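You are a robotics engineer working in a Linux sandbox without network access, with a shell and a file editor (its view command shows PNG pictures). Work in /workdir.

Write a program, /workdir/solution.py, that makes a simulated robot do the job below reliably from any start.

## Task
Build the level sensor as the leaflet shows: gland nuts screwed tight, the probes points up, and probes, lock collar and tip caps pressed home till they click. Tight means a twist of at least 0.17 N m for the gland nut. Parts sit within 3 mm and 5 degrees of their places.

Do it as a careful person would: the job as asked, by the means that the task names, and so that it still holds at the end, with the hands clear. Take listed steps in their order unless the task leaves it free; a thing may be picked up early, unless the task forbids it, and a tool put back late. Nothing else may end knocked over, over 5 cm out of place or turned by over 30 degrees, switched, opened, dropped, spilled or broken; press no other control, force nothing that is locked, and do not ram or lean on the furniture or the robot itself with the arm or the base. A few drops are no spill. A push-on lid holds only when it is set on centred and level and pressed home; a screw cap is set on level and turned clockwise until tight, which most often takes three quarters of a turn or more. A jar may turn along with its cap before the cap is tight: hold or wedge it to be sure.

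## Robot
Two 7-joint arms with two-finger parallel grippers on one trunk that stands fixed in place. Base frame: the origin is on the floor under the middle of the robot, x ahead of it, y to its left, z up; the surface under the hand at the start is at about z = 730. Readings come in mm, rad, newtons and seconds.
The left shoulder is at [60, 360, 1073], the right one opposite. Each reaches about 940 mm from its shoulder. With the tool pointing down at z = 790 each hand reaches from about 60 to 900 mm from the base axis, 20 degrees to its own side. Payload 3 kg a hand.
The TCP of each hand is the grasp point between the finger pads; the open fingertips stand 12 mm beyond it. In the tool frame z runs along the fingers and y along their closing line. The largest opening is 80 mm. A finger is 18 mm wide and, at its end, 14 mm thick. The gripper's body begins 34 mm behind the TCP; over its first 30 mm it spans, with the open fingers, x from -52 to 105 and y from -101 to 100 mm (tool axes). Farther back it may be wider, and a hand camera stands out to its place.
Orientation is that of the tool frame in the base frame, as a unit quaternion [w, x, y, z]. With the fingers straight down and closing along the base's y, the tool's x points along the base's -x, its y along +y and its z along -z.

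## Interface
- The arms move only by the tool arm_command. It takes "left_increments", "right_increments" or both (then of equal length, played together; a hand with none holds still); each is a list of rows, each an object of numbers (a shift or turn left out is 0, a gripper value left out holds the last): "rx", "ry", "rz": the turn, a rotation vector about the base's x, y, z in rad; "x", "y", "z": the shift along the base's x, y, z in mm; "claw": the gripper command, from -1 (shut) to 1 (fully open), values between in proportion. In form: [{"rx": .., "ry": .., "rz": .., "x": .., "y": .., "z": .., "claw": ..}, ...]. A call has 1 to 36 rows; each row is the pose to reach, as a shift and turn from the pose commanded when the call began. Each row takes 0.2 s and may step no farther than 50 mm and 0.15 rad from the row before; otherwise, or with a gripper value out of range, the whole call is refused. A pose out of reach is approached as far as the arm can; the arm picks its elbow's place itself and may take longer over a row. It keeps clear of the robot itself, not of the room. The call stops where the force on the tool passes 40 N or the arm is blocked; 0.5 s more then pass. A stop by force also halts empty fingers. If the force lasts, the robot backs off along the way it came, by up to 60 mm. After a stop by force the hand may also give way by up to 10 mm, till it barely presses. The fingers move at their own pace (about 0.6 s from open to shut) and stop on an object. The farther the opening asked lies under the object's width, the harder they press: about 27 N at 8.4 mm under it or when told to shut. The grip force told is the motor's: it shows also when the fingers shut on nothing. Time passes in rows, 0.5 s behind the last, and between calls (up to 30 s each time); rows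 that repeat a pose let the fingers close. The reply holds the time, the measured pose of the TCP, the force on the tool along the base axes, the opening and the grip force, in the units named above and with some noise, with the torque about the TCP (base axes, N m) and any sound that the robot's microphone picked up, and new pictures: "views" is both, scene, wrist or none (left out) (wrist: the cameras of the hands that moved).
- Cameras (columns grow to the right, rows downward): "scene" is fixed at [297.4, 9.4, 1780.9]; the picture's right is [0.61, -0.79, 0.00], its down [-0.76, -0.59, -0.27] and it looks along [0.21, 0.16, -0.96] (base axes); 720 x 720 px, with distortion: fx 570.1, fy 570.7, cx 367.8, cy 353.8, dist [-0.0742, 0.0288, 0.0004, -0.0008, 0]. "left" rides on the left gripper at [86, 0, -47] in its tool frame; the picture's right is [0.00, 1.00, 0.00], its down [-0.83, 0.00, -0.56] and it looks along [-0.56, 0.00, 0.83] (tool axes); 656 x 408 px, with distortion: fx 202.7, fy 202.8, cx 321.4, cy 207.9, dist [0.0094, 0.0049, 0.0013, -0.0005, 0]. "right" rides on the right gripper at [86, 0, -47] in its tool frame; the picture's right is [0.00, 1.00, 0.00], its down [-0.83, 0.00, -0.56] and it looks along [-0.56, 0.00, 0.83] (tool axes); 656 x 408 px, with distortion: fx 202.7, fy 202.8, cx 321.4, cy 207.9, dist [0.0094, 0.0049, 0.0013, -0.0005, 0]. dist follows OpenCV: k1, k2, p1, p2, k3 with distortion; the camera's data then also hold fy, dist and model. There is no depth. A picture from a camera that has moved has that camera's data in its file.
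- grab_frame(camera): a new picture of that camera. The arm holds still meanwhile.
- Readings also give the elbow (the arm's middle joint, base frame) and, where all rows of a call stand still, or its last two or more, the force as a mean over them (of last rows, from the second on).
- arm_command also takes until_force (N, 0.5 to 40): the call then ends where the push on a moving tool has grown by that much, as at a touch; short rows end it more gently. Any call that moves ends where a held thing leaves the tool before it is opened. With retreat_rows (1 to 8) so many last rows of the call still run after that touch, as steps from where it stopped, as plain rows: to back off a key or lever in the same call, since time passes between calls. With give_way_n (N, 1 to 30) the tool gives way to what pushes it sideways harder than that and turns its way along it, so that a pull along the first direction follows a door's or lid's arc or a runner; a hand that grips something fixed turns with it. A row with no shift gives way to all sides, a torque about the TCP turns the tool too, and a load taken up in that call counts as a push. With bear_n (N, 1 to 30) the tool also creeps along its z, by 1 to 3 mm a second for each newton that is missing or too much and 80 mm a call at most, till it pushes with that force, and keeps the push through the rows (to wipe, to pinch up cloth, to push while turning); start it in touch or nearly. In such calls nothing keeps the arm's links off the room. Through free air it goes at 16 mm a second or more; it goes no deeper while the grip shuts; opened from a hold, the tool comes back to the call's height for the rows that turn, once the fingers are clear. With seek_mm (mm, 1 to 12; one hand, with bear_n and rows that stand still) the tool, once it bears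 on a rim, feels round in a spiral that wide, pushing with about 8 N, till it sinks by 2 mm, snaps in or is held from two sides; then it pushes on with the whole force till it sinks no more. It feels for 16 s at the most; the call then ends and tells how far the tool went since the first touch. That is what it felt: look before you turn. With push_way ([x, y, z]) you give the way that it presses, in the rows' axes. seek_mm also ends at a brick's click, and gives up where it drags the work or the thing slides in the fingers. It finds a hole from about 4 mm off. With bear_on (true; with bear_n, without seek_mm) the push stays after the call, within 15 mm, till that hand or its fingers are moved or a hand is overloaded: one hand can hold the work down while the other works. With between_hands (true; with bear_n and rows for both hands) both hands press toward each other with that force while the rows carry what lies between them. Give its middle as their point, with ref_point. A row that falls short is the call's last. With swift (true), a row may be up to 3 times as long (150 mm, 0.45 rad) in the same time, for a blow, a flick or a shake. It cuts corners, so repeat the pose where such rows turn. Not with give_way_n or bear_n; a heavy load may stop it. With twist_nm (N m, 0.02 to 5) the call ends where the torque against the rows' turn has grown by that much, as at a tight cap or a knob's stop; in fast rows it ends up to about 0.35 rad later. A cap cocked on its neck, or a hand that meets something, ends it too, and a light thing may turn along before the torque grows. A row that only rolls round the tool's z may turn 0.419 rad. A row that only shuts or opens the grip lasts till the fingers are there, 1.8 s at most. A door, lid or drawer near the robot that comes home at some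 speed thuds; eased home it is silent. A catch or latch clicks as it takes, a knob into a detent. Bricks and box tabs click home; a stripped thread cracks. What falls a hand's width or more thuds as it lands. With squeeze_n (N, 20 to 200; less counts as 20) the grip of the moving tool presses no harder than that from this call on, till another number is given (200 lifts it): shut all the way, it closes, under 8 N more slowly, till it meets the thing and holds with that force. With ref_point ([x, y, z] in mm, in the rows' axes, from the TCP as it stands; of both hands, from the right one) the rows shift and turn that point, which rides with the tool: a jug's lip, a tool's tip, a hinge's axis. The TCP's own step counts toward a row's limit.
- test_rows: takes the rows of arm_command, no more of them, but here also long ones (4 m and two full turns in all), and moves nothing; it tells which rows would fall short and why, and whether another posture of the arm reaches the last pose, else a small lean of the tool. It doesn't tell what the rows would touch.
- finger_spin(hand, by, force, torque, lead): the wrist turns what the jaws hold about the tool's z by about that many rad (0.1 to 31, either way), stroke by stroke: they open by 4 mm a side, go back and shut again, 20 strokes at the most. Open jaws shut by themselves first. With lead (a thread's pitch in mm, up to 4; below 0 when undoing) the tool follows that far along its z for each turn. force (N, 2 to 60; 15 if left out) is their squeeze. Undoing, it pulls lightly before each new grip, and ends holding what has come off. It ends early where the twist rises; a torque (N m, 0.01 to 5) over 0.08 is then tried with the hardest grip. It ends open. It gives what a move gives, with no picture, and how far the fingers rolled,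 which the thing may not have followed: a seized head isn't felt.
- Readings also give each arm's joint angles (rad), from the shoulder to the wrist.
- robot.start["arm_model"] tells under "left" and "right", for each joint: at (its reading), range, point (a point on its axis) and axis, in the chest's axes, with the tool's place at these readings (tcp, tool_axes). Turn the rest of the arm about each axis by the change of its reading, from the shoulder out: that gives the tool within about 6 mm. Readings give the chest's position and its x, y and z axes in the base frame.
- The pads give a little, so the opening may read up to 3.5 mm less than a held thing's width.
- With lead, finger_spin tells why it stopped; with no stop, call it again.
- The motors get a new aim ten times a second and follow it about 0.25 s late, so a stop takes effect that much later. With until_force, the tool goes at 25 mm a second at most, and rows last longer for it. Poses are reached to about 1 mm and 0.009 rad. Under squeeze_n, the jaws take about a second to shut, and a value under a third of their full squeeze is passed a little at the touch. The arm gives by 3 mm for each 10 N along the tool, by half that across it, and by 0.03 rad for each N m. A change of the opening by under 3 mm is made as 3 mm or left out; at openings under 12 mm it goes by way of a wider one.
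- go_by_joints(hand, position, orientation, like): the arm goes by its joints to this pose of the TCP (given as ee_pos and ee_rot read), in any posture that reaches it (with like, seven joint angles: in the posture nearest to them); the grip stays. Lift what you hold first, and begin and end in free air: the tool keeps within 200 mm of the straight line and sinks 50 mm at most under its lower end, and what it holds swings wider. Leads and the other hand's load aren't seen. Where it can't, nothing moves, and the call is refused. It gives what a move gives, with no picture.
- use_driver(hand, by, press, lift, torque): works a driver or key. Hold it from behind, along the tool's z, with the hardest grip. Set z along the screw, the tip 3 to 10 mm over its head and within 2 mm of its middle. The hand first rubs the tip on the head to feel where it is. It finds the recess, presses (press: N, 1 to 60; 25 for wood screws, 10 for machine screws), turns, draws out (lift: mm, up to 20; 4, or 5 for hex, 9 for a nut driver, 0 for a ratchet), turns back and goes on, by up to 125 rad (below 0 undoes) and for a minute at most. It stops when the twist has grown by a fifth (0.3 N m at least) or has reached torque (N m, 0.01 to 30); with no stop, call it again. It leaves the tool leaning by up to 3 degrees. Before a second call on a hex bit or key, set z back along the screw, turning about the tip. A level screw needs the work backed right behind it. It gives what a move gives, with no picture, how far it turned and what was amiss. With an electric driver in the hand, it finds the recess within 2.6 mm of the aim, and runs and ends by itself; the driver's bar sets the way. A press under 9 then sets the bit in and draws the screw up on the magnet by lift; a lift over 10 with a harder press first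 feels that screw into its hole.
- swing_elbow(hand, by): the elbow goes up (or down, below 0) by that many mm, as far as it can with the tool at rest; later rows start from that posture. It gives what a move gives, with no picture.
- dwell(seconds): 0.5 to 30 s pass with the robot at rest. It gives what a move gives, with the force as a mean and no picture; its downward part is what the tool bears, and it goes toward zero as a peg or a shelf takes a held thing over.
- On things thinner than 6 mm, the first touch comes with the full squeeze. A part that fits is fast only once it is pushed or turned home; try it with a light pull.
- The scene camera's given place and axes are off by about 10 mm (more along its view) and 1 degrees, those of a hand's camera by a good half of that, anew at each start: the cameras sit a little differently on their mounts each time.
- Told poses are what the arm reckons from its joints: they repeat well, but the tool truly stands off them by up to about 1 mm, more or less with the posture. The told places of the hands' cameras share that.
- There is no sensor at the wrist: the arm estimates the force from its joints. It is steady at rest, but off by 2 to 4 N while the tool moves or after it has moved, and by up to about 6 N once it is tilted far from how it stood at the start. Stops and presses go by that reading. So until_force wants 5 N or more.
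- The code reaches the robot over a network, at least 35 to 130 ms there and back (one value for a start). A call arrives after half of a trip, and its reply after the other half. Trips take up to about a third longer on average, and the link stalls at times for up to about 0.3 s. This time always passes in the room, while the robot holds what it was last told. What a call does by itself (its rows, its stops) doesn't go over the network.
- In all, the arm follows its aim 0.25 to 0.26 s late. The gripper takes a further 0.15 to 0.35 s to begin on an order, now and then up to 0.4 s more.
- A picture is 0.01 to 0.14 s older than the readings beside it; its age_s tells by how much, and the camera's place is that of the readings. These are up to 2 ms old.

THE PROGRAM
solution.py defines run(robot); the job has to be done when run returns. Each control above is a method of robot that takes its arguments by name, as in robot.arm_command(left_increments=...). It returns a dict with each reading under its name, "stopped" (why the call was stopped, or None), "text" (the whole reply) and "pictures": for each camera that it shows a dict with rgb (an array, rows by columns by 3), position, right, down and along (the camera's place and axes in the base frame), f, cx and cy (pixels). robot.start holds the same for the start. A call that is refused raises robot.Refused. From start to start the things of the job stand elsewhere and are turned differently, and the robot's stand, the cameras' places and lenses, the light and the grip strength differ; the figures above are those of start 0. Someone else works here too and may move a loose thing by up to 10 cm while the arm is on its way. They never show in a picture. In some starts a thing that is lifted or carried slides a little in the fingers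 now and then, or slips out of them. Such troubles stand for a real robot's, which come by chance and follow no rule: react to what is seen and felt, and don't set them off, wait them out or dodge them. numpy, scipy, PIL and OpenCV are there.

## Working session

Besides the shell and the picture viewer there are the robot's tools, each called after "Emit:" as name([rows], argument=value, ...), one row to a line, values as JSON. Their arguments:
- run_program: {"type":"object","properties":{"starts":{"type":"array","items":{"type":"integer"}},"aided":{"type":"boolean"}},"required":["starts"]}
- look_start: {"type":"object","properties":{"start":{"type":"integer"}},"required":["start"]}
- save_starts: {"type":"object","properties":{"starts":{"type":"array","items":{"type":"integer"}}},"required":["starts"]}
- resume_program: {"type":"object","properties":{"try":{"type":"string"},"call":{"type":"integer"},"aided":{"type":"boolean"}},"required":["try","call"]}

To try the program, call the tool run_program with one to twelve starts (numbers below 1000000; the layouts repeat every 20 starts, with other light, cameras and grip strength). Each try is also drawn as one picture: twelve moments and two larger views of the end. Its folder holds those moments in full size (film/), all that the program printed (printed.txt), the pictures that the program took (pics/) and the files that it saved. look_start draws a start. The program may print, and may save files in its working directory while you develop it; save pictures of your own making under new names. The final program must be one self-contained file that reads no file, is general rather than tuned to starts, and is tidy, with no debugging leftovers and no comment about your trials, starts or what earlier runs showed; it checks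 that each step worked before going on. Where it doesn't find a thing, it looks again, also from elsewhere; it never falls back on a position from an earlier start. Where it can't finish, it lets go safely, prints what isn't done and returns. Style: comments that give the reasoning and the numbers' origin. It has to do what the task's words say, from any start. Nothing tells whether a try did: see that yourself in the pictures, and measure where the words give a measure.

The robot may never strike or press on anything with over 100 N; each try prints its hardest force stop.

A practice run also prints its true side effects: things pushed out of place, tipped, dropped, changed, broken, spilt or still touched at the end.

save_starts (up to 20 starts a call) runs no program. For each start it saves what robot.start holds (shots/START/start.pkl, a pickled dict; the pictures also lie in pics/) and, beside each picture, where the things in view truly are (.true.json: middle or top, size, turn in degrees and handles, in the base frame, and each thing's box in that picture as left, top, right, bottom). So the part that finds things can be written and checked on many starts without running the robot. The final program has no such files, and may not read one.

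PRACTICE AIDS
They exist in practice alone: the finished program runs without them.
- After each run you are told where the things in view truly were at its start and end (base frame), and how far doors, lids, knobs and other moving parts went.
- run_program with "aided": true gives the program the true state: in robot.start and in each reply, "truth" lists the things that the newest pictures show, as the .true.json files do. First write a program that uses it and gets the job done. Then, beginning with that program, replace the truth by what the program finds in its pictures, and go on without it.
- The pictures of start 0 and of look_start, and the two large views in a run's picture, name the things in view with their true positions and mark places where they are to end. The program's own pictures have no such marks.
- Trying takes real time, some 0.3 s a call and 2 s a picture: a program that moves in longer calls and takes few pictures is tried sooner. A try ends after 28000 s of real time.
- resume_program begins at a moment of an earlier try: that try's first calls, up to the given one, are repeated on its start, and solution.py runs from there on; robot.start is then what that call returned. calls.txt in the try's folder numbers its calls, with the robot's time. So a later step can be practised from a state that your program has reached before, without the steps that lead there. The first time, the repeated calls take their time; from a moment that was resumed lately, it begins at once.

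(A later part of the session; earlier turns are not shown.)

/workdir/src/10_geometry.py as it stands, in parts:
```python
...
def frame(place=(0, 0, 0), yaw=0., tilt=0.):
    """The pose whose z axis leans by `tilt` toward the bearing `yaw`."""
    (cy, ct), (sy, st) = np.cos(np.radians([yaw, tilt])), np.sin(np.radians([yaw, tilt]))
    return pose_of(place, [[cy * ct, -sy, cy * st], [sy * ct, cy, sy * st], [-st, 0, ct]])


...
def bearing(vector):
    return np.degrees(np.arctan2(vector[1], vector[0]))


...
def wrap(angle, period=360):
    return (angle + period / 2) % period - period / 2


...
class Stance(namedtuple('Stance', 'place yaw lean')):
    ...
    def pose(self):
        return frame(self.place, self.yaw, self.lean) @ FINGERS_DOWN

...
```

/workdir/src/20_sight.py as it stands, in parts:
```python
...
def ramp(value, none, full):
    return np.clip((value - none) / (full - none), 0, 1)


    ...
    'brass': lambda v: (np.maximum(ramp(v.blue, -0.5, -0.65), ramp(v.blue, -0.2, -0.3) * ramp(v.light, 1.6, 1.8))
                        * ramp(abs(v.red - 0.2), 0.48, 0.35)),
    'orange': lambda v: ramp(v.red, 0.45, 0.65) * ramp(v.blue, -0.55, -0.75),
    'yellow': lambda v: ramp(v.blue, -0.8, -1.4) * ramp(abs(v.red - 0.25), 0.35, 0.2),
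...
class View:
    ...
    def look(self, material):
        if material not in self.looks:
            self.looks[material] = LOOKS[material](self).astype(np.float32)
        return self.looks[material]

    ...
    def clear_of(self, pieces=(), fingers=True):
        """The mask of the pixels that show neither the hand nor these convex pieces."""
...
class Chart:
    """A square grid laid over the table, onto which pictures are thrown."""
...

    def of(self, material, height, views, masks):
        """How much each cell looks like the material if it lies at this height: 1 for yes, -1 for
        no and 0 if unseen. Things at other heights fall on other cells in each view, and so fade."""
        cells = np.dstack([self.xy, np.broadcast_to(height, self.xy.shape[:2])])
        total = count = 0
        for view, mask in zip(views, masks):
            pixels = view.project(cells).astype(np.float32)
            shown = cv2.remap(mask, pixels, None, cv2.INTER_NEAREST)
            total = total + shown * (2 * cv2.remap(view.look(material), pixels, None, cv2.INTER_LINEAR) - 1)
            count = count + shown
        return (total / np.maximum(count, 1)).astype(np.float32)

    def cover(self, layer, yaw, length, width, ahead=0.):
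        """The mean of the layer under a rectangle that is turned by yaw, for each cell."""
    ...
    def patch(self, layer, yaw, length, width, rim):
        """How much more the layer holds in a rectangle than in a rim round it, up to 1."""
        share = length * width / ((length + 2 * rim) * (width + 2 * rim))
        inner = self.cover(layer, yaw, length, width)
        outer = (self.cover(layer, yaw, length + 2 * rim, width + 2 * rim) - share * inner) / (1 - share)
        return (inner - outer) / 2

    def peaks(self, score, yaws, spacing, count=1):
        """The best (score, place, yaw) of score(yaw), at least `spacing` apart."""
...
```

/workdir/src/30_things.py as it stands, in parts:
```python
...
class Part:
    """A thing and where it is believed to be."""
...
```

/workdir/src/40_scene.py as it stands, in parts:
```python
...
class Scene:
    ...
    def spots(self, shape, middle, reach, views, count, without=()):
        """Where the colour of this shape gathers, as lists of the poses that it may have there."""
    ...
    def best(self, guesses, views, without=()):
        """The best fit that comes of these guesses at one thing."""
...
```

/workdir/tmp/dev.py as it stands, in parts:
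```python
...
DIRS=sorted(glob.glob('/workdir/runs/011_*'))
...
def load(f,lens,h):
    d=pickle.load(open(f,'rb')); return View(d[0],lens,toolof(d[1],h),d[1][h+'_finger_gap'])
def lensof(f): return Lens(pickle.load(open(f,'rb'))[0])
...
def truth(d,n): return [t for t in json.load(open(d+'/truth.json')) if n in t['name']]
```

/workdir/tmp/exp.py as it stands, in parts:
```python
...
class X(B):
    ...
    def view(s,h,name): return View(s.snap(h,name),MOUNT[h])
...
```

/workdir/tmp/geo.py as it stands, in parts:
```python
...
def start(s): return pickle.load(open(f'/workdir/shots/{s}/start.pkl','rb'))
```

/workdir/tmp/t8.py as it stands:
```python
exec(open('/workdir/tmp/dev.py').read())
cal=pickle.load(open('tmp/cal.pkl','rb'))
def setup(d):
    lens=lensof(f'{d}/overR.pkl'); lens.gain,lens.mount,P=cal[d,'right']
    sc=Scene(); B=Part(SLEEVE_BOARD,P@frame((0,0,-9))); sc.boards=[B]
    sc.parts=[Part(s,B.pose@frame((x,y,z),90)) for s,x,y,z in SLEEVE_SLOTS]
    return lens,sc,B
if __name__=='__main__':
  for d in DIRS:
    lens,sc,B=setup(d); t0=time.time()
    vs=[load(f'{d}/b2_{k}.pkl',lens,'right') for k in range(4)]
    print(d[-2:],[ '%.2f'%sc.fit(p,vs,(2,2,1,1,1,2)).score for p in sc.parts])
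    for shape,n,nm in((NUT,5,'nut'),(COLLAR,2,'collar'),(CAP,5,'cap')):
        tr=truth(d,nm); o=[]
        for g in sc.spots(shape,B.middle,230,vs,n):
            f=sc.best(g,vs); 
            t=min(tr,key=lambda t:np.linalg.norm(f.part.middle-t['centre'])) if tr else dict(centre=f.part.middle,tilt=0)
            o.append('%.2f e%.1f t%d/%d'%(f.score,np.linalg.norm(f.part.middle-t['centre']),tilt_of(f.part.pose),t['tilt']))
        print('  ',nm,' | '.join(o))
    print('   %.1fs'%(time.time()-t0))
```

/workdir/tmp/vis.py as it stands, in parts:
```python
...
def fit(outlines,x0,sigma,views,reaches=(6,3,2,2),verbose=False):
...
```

View /workdir/tmp/a.png

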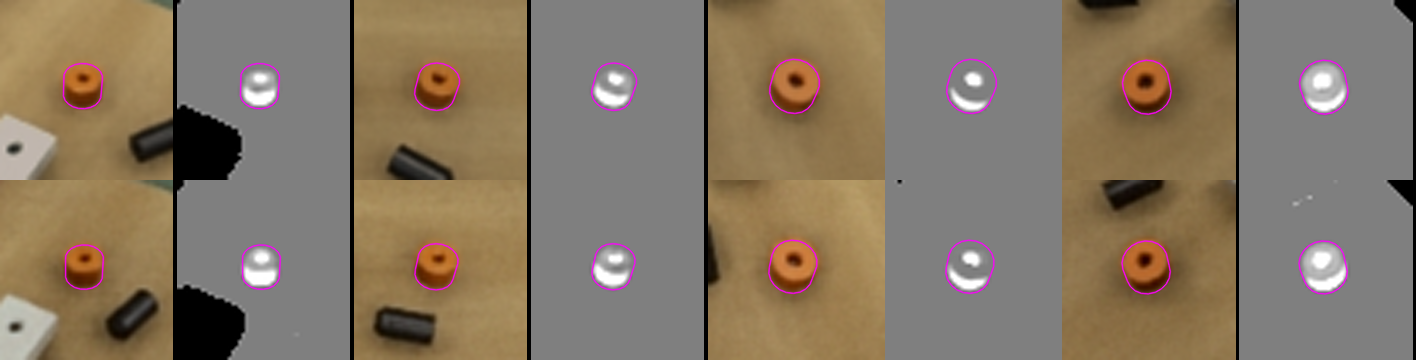

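```bash
cd /workdir && python - <<'E'
s=open('src/20_sight.py').read()
s=s.replace("""                        * ramp(abs(v.red - 0.2), 0.48, 0.35)),
    'orange': lambda v: ramp(v.red, 0.45, 0.65) * ramp(v.blue, -0.55, -0.75),""",
"""                        * ramp(v.red, -0.28, -0.15) * ramp(v.red + 0.35 * v.blue, 0.22, 0.12)),
    'orange': lambda v: ramp(v.red + 0.35 * v.blue, 0.09, 0.18) * ramp(v.blue, -0.5, -0.62),""")
s=s.replace('''    def of(self, material, height, views, masks):
        """How much each cell looks like the material if it lies at this height: 1 for yes, -1 for
        no and 0 if unseen. Things at other heights fall on other cells in each view, and so fade."""''','''    def of(self, material, height, views, masks, unseen=0.):
        """How much each cell looks like the material if it lies at this height. Things at
        other heights fall on other cells in each view, and so fade."""''')
s=s.replace("total = total + shown * (2 * cv2.remap(view.look(material), pixels, None, cv2.INTER_LINEAR) - 1)","total = total + shown * cv2.remap(view.look(material), pixels, None, cv2.INTER_LINEAR)")
s=s.replace("return (total / np.maximum(count, 1)).astype(np.float32)","return np.where(count, total / np.maximum(count, 1), unseen).astype(np.float32)")
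s=s.replace('''        outer = (self.cover(layer, yaw, length + 2 * rim, width + 2 * rim) - share * inner) / (1 - share)
        return (inner - outer) / 2''','''        return inner - (self.cover(layer, yaw, length + 2 * rim, width + 2 * rim) - share * inner) / (1 - share)''')
open('src/20_sight.py','w').write(s)
E
python tmp/t8.py | grep -v cap | grep -v "s$" | cut -c1-120 | awk 'NR%3!=1'
cat > tmp/t11.py <<'E'
exec(open('/workdir/tmp/dev.py').read())
cal=pickle.load(open('tmp/cal.pkl','rb'))
for d in DIRS:
    vs=[]
    for h,n in (('left','overL'),('right','overR')):
        lens=lensof(f'{d}/{n}.pkl'); lens.gain,_,P=cal[d,h]
        vs+=[load(f'{d}/{n}.pkl',lens,h)]
    ms=[v.clear_of() for v in vs]; t0=time.time()
    ch=Chart((750,250),450,8); back=np.tan(np.radians(LEAFLET_LEAN))
    layers={z:ch.of('white',730+z,vs,ms,.4) for z in (-15,15,70,130,190,248,280)}
    def score(y):
        total=0
        for z,l in layers.items():
            on=ch.cover(l,y,8,420,z*back)
            total=total+(on-(ch.cover(l,y,8,480,z*back)*8-on*7) if 0<z<263 else -on)
        return total/5
    s,p,yaw=ch.peaks(score,np.arange(-40,41,3),100)[0]
    f=Scene().fit(Part(LEAFLET,frame((*p,730),yaw)),vs,(15,15,3,0,0,4),reaches=(10,6,4,3,3))
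    sc=Scene(); g=sc.spots(HEAD,(600,250),450,vs,1); h=sc.best(g[0],vs)
    print(d[-2:],'%.2f'%s,p,yaw,f.part.pose[:3,3],'%.1f'%bearing(f.part.pose[:,0]),'%.2f'%f.score,'%.1f'%(time.time()-t0),h.part.middle-truth(d,'head')[0]['centre'],'%.0f %.2f'%(wrap(bearing(h.part.pose[:,0])-truth(d,'head')[0]['yaw'],180),h.score))
E
python tmp/t11.py
```

```text
   nut 0.63 e1.5 t88/90 | 0.73 e0.6 t0/0 | 0.81 e1.1 t0/0 | 0.59 e1.4 t86/0 | 0.36 e7.3 t90/0
   collar 0.78 e0.0 t0/0
   nut 0.60 e1.5 t82/90 | 0.71 e1.4 t0/0 | 0.74 e1.5 t0/0 | 0.74 e1.4 t0/0 | 0.53 e4.1 t71/90
   collar 0.73 e0.0 t0/0 | 0.01 e0.0 t90/0
   nut 0.76 e0.7 t0/0 | 0.71 e0.4 t31/33 | 0.55 e0.9 t0/0 | 0.29 e10.7 t90/33 | 0.52 e1.2 t90/0
   collar 0.80 e0.0 t0/0
   nut 0.64 e1.3 t0/0 | 0.72 e1.0 t0/0 | 0.74 e1.5 t0/0 | 0.54 e0.9 t95/0 | 0.25 e16.6 t90/0
   collar 0.84 e0.0 t0/0
   nut 0.70 e1.6 t27/28 | 0.68 e1.1 t23/26 | 0.49 e0.9 t0/0 | 0.53 e0.9 t95/26 | 0.20 e15.3 t90/28
   collar 0.79 e0.0 t0/0
   nut 0.54 e2.5 t90/90 | 0.75 e1.1 t0/0 | 0.61 e0.9 t0/0 | 0.55 e1.9 t90/90 | 0.54 e0.8 t94/0
   collar 0.76 e0.0 t0/0
   nut 0.75 e0.8 t30/30 | 0.71 e2.0 t0/0 | 0.61 e1.2 t0/0 | 0.73 e1.0 t31/30 | 0.21 e12.8 t90/0
   collar 0.77 e1.7 t0/0
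   nut 0.78 e0.8 t29/31 | 0.66 e0.9 t0/0 | 0.59 e0.7 t0/0 | 0.60 e1.4 t45/31 | 0.25 e6.8 t90/0
   collar 0.77 e0.0 t0/0
   nut 0.69 e0.3 t28/32 | 0.73 e0.4 t28/32 | 0.60 e1.8 t45/32 | 0.50 e0.1 t0/0 | 0.58 e1.2 t49/32
   collar 0.83 e0.0 t0/0
   nut 0.71 e2.5 t25/26 | 0.69 e3.2 t25/26 | 0.76 e2.1 t0/0 | 0.43 e6.3 t90/26 | 0.49 e4.1 t90/26
   collar 0.78 e0.0 t0/0
   nut 0.71 e1.5 t26/28 | 0.64 e1.7 t90/90 | 0.72 e2.1 t0/0 | 0.72 e2.1 t0/0 | 0.39 e5.4 t90/28
   collar 0.78 e0.0 t0/0 | 0.14 e0.0 t90/0
   nut 0.72 e0.7 t0/0 | 0.74 e1.4 t0/0 | 0.63 e0.5 t42/33 | 0.64 e0.7 t42/33 | 0.19 e73.3 t69/0
   collar 0.80 e0.0 t0/0
21 0.62 [828. 224.] 2 [819.48 229.09 730.63] -1.9 0.54 0.8 [-27.4  -40.79 -20.05] 3 0.09
22 0.53 [732. 336.] 5 [732.75 338.25 740.23] 2.8 0.53 0.8 [ 2.74 -8.26 -1.51] -1 0.59
24 0.64 [788.  24.] -4 [790.31  22.43 735.4 ] -2.5 0.63 0.8 [ 6.76 -5.54 -6.93] 0 0.58
27 0.58 [660. 208.] -1 [668.78 219.45 726.06] -2.3 0.55 0.9 [ -0.63  -6.36 -18.61] 0 0.59
28 0.58 [892. 288.] 17 [896.44 300.53 732.47] 12.2 0.68 0.9 [-36.72 -26.12  -7.16] -59 0.09
29 0.60 [692. 376.] -7 [687.19 379.29 744.5 ] -11.1 0.67 0.8 [ 5.87 -2.15  0.03] 0 0.68
30 0.63 [740. 240.] 2 [750.16 242.84 738.22] 0.7 0.69 0.8 [-46.48 -41.1   -1.83] 1 0.27
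31 0.53 [804. 176.] -4 [809.47 187.16 731.38] -8.4 0.45 0.8 [-43.65  41.47 -10.01] -1 0.31
32 0.65 [748. 400.] 5 [753.   405.59 741.52] 4.0 0.57 0.8 [-4.75  9.36 -0.19] -0 0.60
34 0.61 [820.  56.] 2 [832.36  44.83 740.4 ] 7.2 0.53 0.8 [-19.35 -23.49  -9.4 ] -27 0.12
37 0.63 [820. 336.] 2 [825.63 331.98 732.61] 3.6 0.61 0.8 [-26.07 -26.13  -9.14] 0 0.27
38 0.57 [804. 176.] 5 [825.4  177.75 725.06] 6.0 0.51 0.8 [-14.66 -16.98 -12.32] -0 0.68
```

```bash
cd /workdir && sed -n '/^def run/,$p' runs/007_start0/solution.py | head -70; grep -n -i "TRUE\|bar \|plate" runs/007_start0/printed.txt | head -20 | cut -c1-260; python -c "
import pickle;d=pickle.load(open('shots/3/start.pkl','rb'));print(d.keys());print(d['chest position'],d['arm_model']['right'] if 0 else str(d['arm_model']['right'])[:400])"; grep -h -i "would fall\|test" runs/010_start0/printed.txt runs/008_start0/printed.txt| head -5 | cut -c1-500
```

```text
def run(robot):
    b=X(robot); L='left'; Rr='right'
    b.last=robot.dwell(seconds=.5)
    h=np.array([500.6,224.3,0])
    R=rz(-92)@DOWN
    b.grip(L,66); b.mv(L,[563,440,850],R); b.mv(L,[561,555,830],R)
    x=fbar([b.view(L,'plate0')],[563.6,614.6,np.radians(-92)],183,49.5,5,None,6.6)
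    R=yawed(x[2])@DOWN; g=np.r_[x[:2],0]-58*R[:,0]
    b.fine(L,g+[0,0,790],R); b.rel(L,[0,0,-32],until_force=8); b.show(L,'down'); b.last=robot.dwell(seconds=1); b.show(L,'empty'); b.grip(L,0); zt=b.pose(L)[0][2]-751
    b.rel(L,[0,0,60]); b.last=robot.dwell(seconds=1); b.show(L,'lifted'); b.view(L,'plate1'); b.truth('plate','probe')
    b.mv(L,[540,430,850],R)
    R=yawed(h[2])@DOWN
    b.fine(L,np.r_[h[:2],800+zt]-58*R[:,0],R); b.view(L,'plate2'); b.truth('plate')
    b.rel(L,[0,0,-22],step=5,until_force=5); b.show(L,'set')
    b.grip(L,62); b.rel(L,[0,0,60]); b.view(L,'plate3'); b.truth('head','gasket','plate')
    b.mv(L,[450,500,1000],DOWN)
    # lying nut: closed end faces away from the board
    b.grip(Rr,40); b.mv(Rr,[640,-39,930],rz(90)@DOWN); R=rz(183)@DOWN; b.mv(Rr,[702,-39,930],R); b.mv(Rr,[702,-39,800],R); b.show(Rr); b.view(Rr,'lie0')
    b.rel(Rr,[0,0,-55],until_force=8); b.grip(Rr,0); b.show(Rr,'grip'); b.rel(Rr,[0,0,180],step=45); b.view(Rr,'lie1')
    b.mv(Rr,[520,-150,930],rz(90)@DOWN); R=rz(0)@ry(58)@DOWN; b.mv(Rr,[520,-210,900],rz(0)@DOWN); b.mv(Rr,[520,-210,790],R); b.show(Rr,'tilted'); b.truth('nut')
    b.rel(Rr,[0,0,-48],step=10,until_force=5); b.show(Rr,'down'); b.truth('nut'); b.grip(Rr,44); b.rel(Rr,[0,0,80],step=40); b.truth('nut')
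    b.mv(Rr,[520,-210,900],DOWN)
    t=[a for a in robot.grab_frame(camera='scene')['truth'] if 'nut' in a['name']]
    for k,a in enumerate(sorted(t,key=lambda a:a['centre'][0])):
        c=a['centre']; z0=c[2]-9; R=DOWN if k<2 else rz(90)@DOWN
        if k==2: R=rz(135)@DOWN
        b.grip(Rr,40); b.mv(Rr,[c[0],c[1],900],R); b.mv(Rr,[c[0],c[1],z0+70],R)
        x=fround([b.view(Rr,f'nut{k}a')],c[:2],nutp(z0),None,(2.9,z0+18))
        b.fine(Rr,[x[0],x[1],z0+40],R); b.rel(Rr,[0,0,-22],until_force=8); b.grip(Rr,0); zt=b.pose(Rr)[0][2]-z0
        b.rel(Rr,[0,0,140],step=45)
        R=rz(90)@DOWN
        b.mv(Rr,[500,245,900],R); b.mv(Rr,[500,245,860],R); h=fhead([b.view(Rr,f'nut{k}b')],h,False)
        s=np.r_[h[:2],0]+yawed(h[2])@[46*(k-1),0,0]
        b.fine(Rr,s+[0,0,800+zt],R); b.view(Rr,f'nut{k}c')
        b.rel(Rr,[0,0,-15],step=3,until_force=5); b.show(Rr,'on stud'); print('bottom',b.pose(Rr)[0][2]-zt); b.truth('nut')
        if k==1:
            for i in range(7):
                b.grip(Rr,32); b.cmd(Rr,[{'rz':.4*j} for j in range(1,6)] if i==0 else [{'rz':.4*j} for j in range(1,11)]); b.grip(Rr,0)
                b.cmd(Rr,[{'rz':-.4*j,'z':-.095*j} for j in range(1,11)],twist_nm=.2); b.show(Rr,'stroke'); b.truth('nut')
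                if b.last['stopped'] and i>2: break
        for i in range(2):
            b.last=robot.finger_spin(hand=Rr,by=31,force=15,torque=.25,lead=1.5); b.show(Rr,'spin'); b.extra(); b.truth('nut','head')
            if b.last['stopped']: break
        b.rel(Rr,[0,0,90],step=45); b.view(Rr,f'nut{k}d'); print(b.last['right_joint angles']); b.mv(Rr,None,rz(60)@DOWN)
2:bar [563.27 614.43  -1.6 ]
6:   TRUE [('mounting plate', [563.0, 616.0, 809.0], -92.0, 4), ('ground probe', [639.0, 649.0, 842.0], -92.0, 0), ('ground probe', [637.0, 599.0, 842.0], -92.0, 0)]
7:   TRUE [('mounting plate', [499.0, 225.0, 793.0], 0.0, 10)]
10:   TRUE [('sensor head', [510.0, 225.0, 762.0], 0.0, 0), ('mounting plate', [499.0, 225.0, 780.0], 0.0, 0)]
16:   TRUE [('gland nut', [528.0, 70.0, 748.0], 132.0, 0), ('gland nut', [728.0, 63.0, 739.0], -113.0, 0), ('gland nut', [702.0, -39.0, 742.0], -87.0, 90)]
19:   TRUE [('gland nut', [528.0, 70.0, 748.0], 132.0, 0), ('gland nut', [728.0, 63.0, 739.0], -113.0, 0), ('gland nut', [702.0, -39.0, 742.0], -87.0, 90)]
20:   TRUE [('gland nut', [528.0, 70.0, 748.0], 132.0, 0), ('gland nut', [728.0, 63.0, 739.0], -113.0, 0), ('gland nut', [702.0, -39.0, 742.0], -87.0, 90)]
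28:   TRUE [('gland nut', [454.0, 224.0, 798.0], -137.0, 0), ('gland nut', [728.0, 63.0, 739.0], -113.0, 0), ('gland nut', [702.0, -39.0, 742.0], -87.0, 90)]
31:   TRUE [('sensor head', [509.0, 225.0, 762.0], 1.0, 0), ('gland nut', [454.0, 224.0, 794.0], -105.0, 0), ('gland nut', [728.0, 63.0, 739.0], -113.0, 0), ('gland nut', [702.0, -39.0, 742.0], -87.0, 90)]
34:   TRUE [('sensor head', [509.0, 225.0, 762.0], 1.0, 0), ('gland nut', [454.0, 224.0, 792.0], -144.0, 0), ('gland nut', [728.0, 63.0, 739.0], -113.0, 0), ('gland nut', [702.0, -39.0, 742.0], -87.0, 90)]
44:   TRUE [('gland nut', [454.0, 224.0, 792.0], -144.0, 0), ('gland nut', [728.0, 63.0, 739.0], -113.0, 0), ('gland nut', [702.0, -39.0, 742.0], -87.0, 90)]
46:   TRUE [('gland nut', [454.0, 224.0, 792.0], -144.0, 0), ('gland nut', [728.0, 63.0, 739.0], -113.0, 0), ('gland nut', [702.0, -39.0, 742.0], -87.0, 90)]
48:   TRUE [('gland nut', [454.0, 224.0, 792.0], -144.0, 0), ('gland nut', [728.0, 63.0, 739.0], -113.0, 0), ('gland nut', [702.0, -39.0, 742.0], -87.0, 90)]
50:   TRUE [('gland nut', [454.0, 224.0, 792.0], -144.0, 0), ('gland nut', [728.0, 63.0, 739.0], -113.0, 0), ('gland nut', [702.0, -39.0, 742.0], -87.0, 90)]
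52:   TRUE [('gland nut', [454.0, 224.0, 792.0], -144.0, 0), ('gland nut', [728.0, 63.0, 739.0], -113.0, 0), ('gland nut', [702.0, -39.0, 742.0], -87.0, 90)]
54:   TRUE [('gland nut', [454.0, 224.0, 792.0], -144.0, 0), ('gland nut', [728.0, 63.0, 739.0], -113.0, 0), ('gland nut', [702.0, -39.0, 742.0], -87.0, 90)]
56:   TRUE [('gland nut', [454.0, 224.0, 792.0], -144.0, 0), ('gland nut', [728.0, 63.0, 739.0], -113.0, 0), ('gland nut', [702.0, -39.0, 742.0], -87.0, 90)]
58:   TRUE [('gland nut', [454.0, 224.0, 792.0], -144.0, 0), ('gland nut', [728.0, 63.0, 739.0], -113.0, 0), ('gland nut', [702.0, -39.0, 742.0], -87.0, 90)]
61:   TRUE [('sensor head', [509.0, 225.0, 762.0], 1.0, 0), ('gland nut', [454.0, 224.0, 792.0], -144.0, 0), ('gland nut', [728.0, 63.0, 739.0], -113.0, 0), ('gland nut', [702.0, -39.0, 742.0], -87.0, 90)]
70:   TRUE [('gland nut', [454.0, 224.0, 792.0], -144.0, 0), ('gland nut', [546.0, 225.0, 798.0], -160.0, 0), ('gland nut', [702.0, -39.0, 742.0], -87.0, 90)]
dict_keys(['stopped', 'text', 'time_s', 'left_ee_pos', 'left_ee_rot', 'left_ft_force', 'left_torque', 'left_finger_gap', 'left_gripper_force', 'left_joint angles', 'left_elbow', 'right_ee_pos', 'right_ee_rot', 'right_ft_force', 'right_torque', 'right_finger_gap', 'right_gripper_force', 'right_joint angles', 'right_elbow', 'chest position', 'chest axes', 'pictures', 'arm_model'])
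[-0.1, -0.1, 1072.9] {'at': [0.14032, -0.41085, 0.09495, 2.5768, 0.0459, 0.97075, 0.19932], 'range': [[-2.86234, 2.86234], [-1.72788, 1.72788], [-2.86234, 2.86234], [0.10472, 3.03687], [-2.86234, 2.86234], [-0.57596, 3.12414], [-3.64774, 2.07694]], 'point': [[60.0, -360.0, 0.0], [60.0, -360.0, 0.0], [-65.0, -377.7, 289.7], [8.5, -359.4, 322.5], [364.4, -282.8, 175.0], [364.4, -282.8, 175.0], [451.0, -265.1, 68.3]], 'a
{'stopped': None, 'text': 'right hand would fall short: row 1, 2 (row 1: the arm is stretched; short by 527.0 mm and 0.0 rad; another posture of the arm reaches the last pose)', 'right hand would fall short': 'row 1, 2 (row 1: the arm is stretched; short by 527.0 mm and 0.0 rad; another posture of the arm reaches the last pose)', 'truth': [{'name': 'sensor head', 'centre': [509.0, 224.0, 762.0], 'size': [175.0, 76.0, 64.0], 'yaw': 0.0, 'tilt': 0, 'foot_top_z': [730.0, 794.0]}, {'name': 'flange g
```

```bash
cd /workdir && grep -h -i "heard\|spin\|>>" runs/007_start0/printed.txt runs/009_start0/printed.txt runs/010_start0/printed.txt | cut -c1-420 | awk '!s[substr($0,1,60)]++' | head -16; head -5 runs/010_start0/calls.txt | cut -c1-200
```

```text
spin right 178.6 [453.9, 224.2, 802.8] [0.002, 0.504, 0.863, 0.001] F [-0.7, 0.9, 0.2] T [-0.24, -0.2, 0.08] gap 35.9 0.2 stop None
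   >> ['stops so far: 1, the hardest at 40 N', 'fingers rolled: 18.326', 'strokes: 7'] ['stops so far', 'fingers rolled', 'strokes']
spin right 237.7 [453.8, 223.7, 800.2] [-0.001, -0.645, 0.764, -0.001] F [0.3, 0.1, -1.2] T [-0.07, -0.1, 0.03] gap 35.6 0.1 stop the twist at the wrist rose to the torque asked for
spin right 315.5 [499.1, 225.2, 829.6] [0.001, 0.211, 0.978, -0.002] F [-1.0, 0.7, 0.4] T [-0.08, -0.17, -0.04] gap 0.0 21.0 stop the jaws are shut, and hold nothing
   >> ['stops so far: 2, the hardest at 40 N', 'fingers rolled: 0.0', 'strokes: 0', 'stopped: the jaws are shut, and hold nothing'] ['stops so far', 'fingers rolled', 'strokes']
spin right 403.2 [545.1, 224.8, 802.4] [-0.002, 0.507, 0.862, -0.001] F [-0.4, 1.0, -0.4] T [-0.18, -0.15, 0.03] gap 37.0 0.1 stop None
spin right 469.8 [545.0, 223.9, 800.0] [-0.002, 0.51, 0.86, 0.001] F [-0.3, -0.3, -0.5] T [-0.04, -0.14, 0.06] gap 36.1 0.1 stop None
1 1.8 s arm_command
2 1.9 s grab_frame
3 3.1 s arm_command
4 3.9 s arm_command
5 4.7 s arm_command
```

```bash
cd /workdir && grep -h -i "heard\|snap\|pop" runs/008_start0/printed.txt runs/009_start0/printed.txt runs/010_start0/printed.txt | cut -c1-220 | awk '!s[substr($0,1,70)]++' | head -8; grep -h -i "spin" runs/008_start0/printed.txt | cut -c100-330; sed -n '70,80p' runs/007_start0/printed.txt | cut -c1-250
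```

```text
   >> ['heard: snap', 'stops so far: 2, the hardest at 40 N'] ['heard', 'stops so far']
home 815.6 [546.3 222.1 951.5] F [-1.8, 1.2, 16.9] gap 3.3 snap 
 push 951.0 [500.4 225.3 945.8] F [0.9, 0.0, 15.1] gap 14.3 snap 
 push 954.2 [500.9 225.4 945. ] F [0.0, -1.3, 22.1] gap 14.3 pop 
 push 984.0 [500.  225.3 967.8] F [0.7, 2.2, 9.9] gap 11.2 snap 
open 954.1 [500.8 225.8 945. ] F [1.4, -0.1, -0.3] gap 30.4 pop 
 push 973.9 [499.6 225.3 946.6] F [-0.8, -3.2, 15.6] gap 14.3 snap 
 pull 1010.4 [453.3 225.1 961.6] F [-0.6, -1.0, 3.4] gap 3.3 pop 
 0.07, 0.14] gap 37.0 0.1 stop None
07, 0.13] gap 35.9 0.1 stop the twist at the wrist rose to the torque asked for
   TRUE [('gland nut', [454.0, 224.0, 792.0], -144.0, 0), ('gland nut', [546.0, 225.0, 798.0], -160.0, 0), ('gland nut', [702.0, -39.0, 742.0], -87.0, 90)]
spin right 403.2 [545.1, 224.8, 802.4] [-0.002, 0.507, 0.862, -0.001] F [-0.4, 1.0, -0.4] T [-0.18, -0.15, 0.03] gap 37.0 0.1 stop None
   >> ['stops so far: 2, the hardest at 40 N', 'fingers rolled: 18.326', 'strokes: 7'] ['stops so far', 'fingers rolled', 'strokes']
   TRUE [('sensor head', [509.0, 225.0, 762.0], 0.0, 0), ('gland nut', [453.0, 224.0, 792.0], -144.0, 0), ('gland nut', [545.0, 225.0, 794.0], -134.0, 0), ('gland nut', [702.0, -39.0, 742.0], -87.0, 90)]
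spin right 469.8 [545.0, 223.9, 800.0] [-0.002, 0.51, 0.86, 0.001] F [-0.3, -0.3, -0.5] T [-0.04, -0.14, 0.06] gap 36.1 0.1 stop None
   >> ['stops so far: 2, the hardest at 40 N', 'fingers rolled: 15.708', 'strokes: 6'] ['stops so far', 'fingers rolled', 'strokes']
   TRUE [('sensor head', [509.0, 224.0, 762.0], 0.0, 0), ('gland nut', [453.0, 224.0, 792.0], -145.0, 0), ('gland nut', [545.0, 224.0, 792.0], -169.0, 0), ('gland nut', [702.0, -39.0, 742.0], -87.0, 90)]
[0.981, 0.881, -0.157, 1.206, 0.145, 1.061, 1.88]
```

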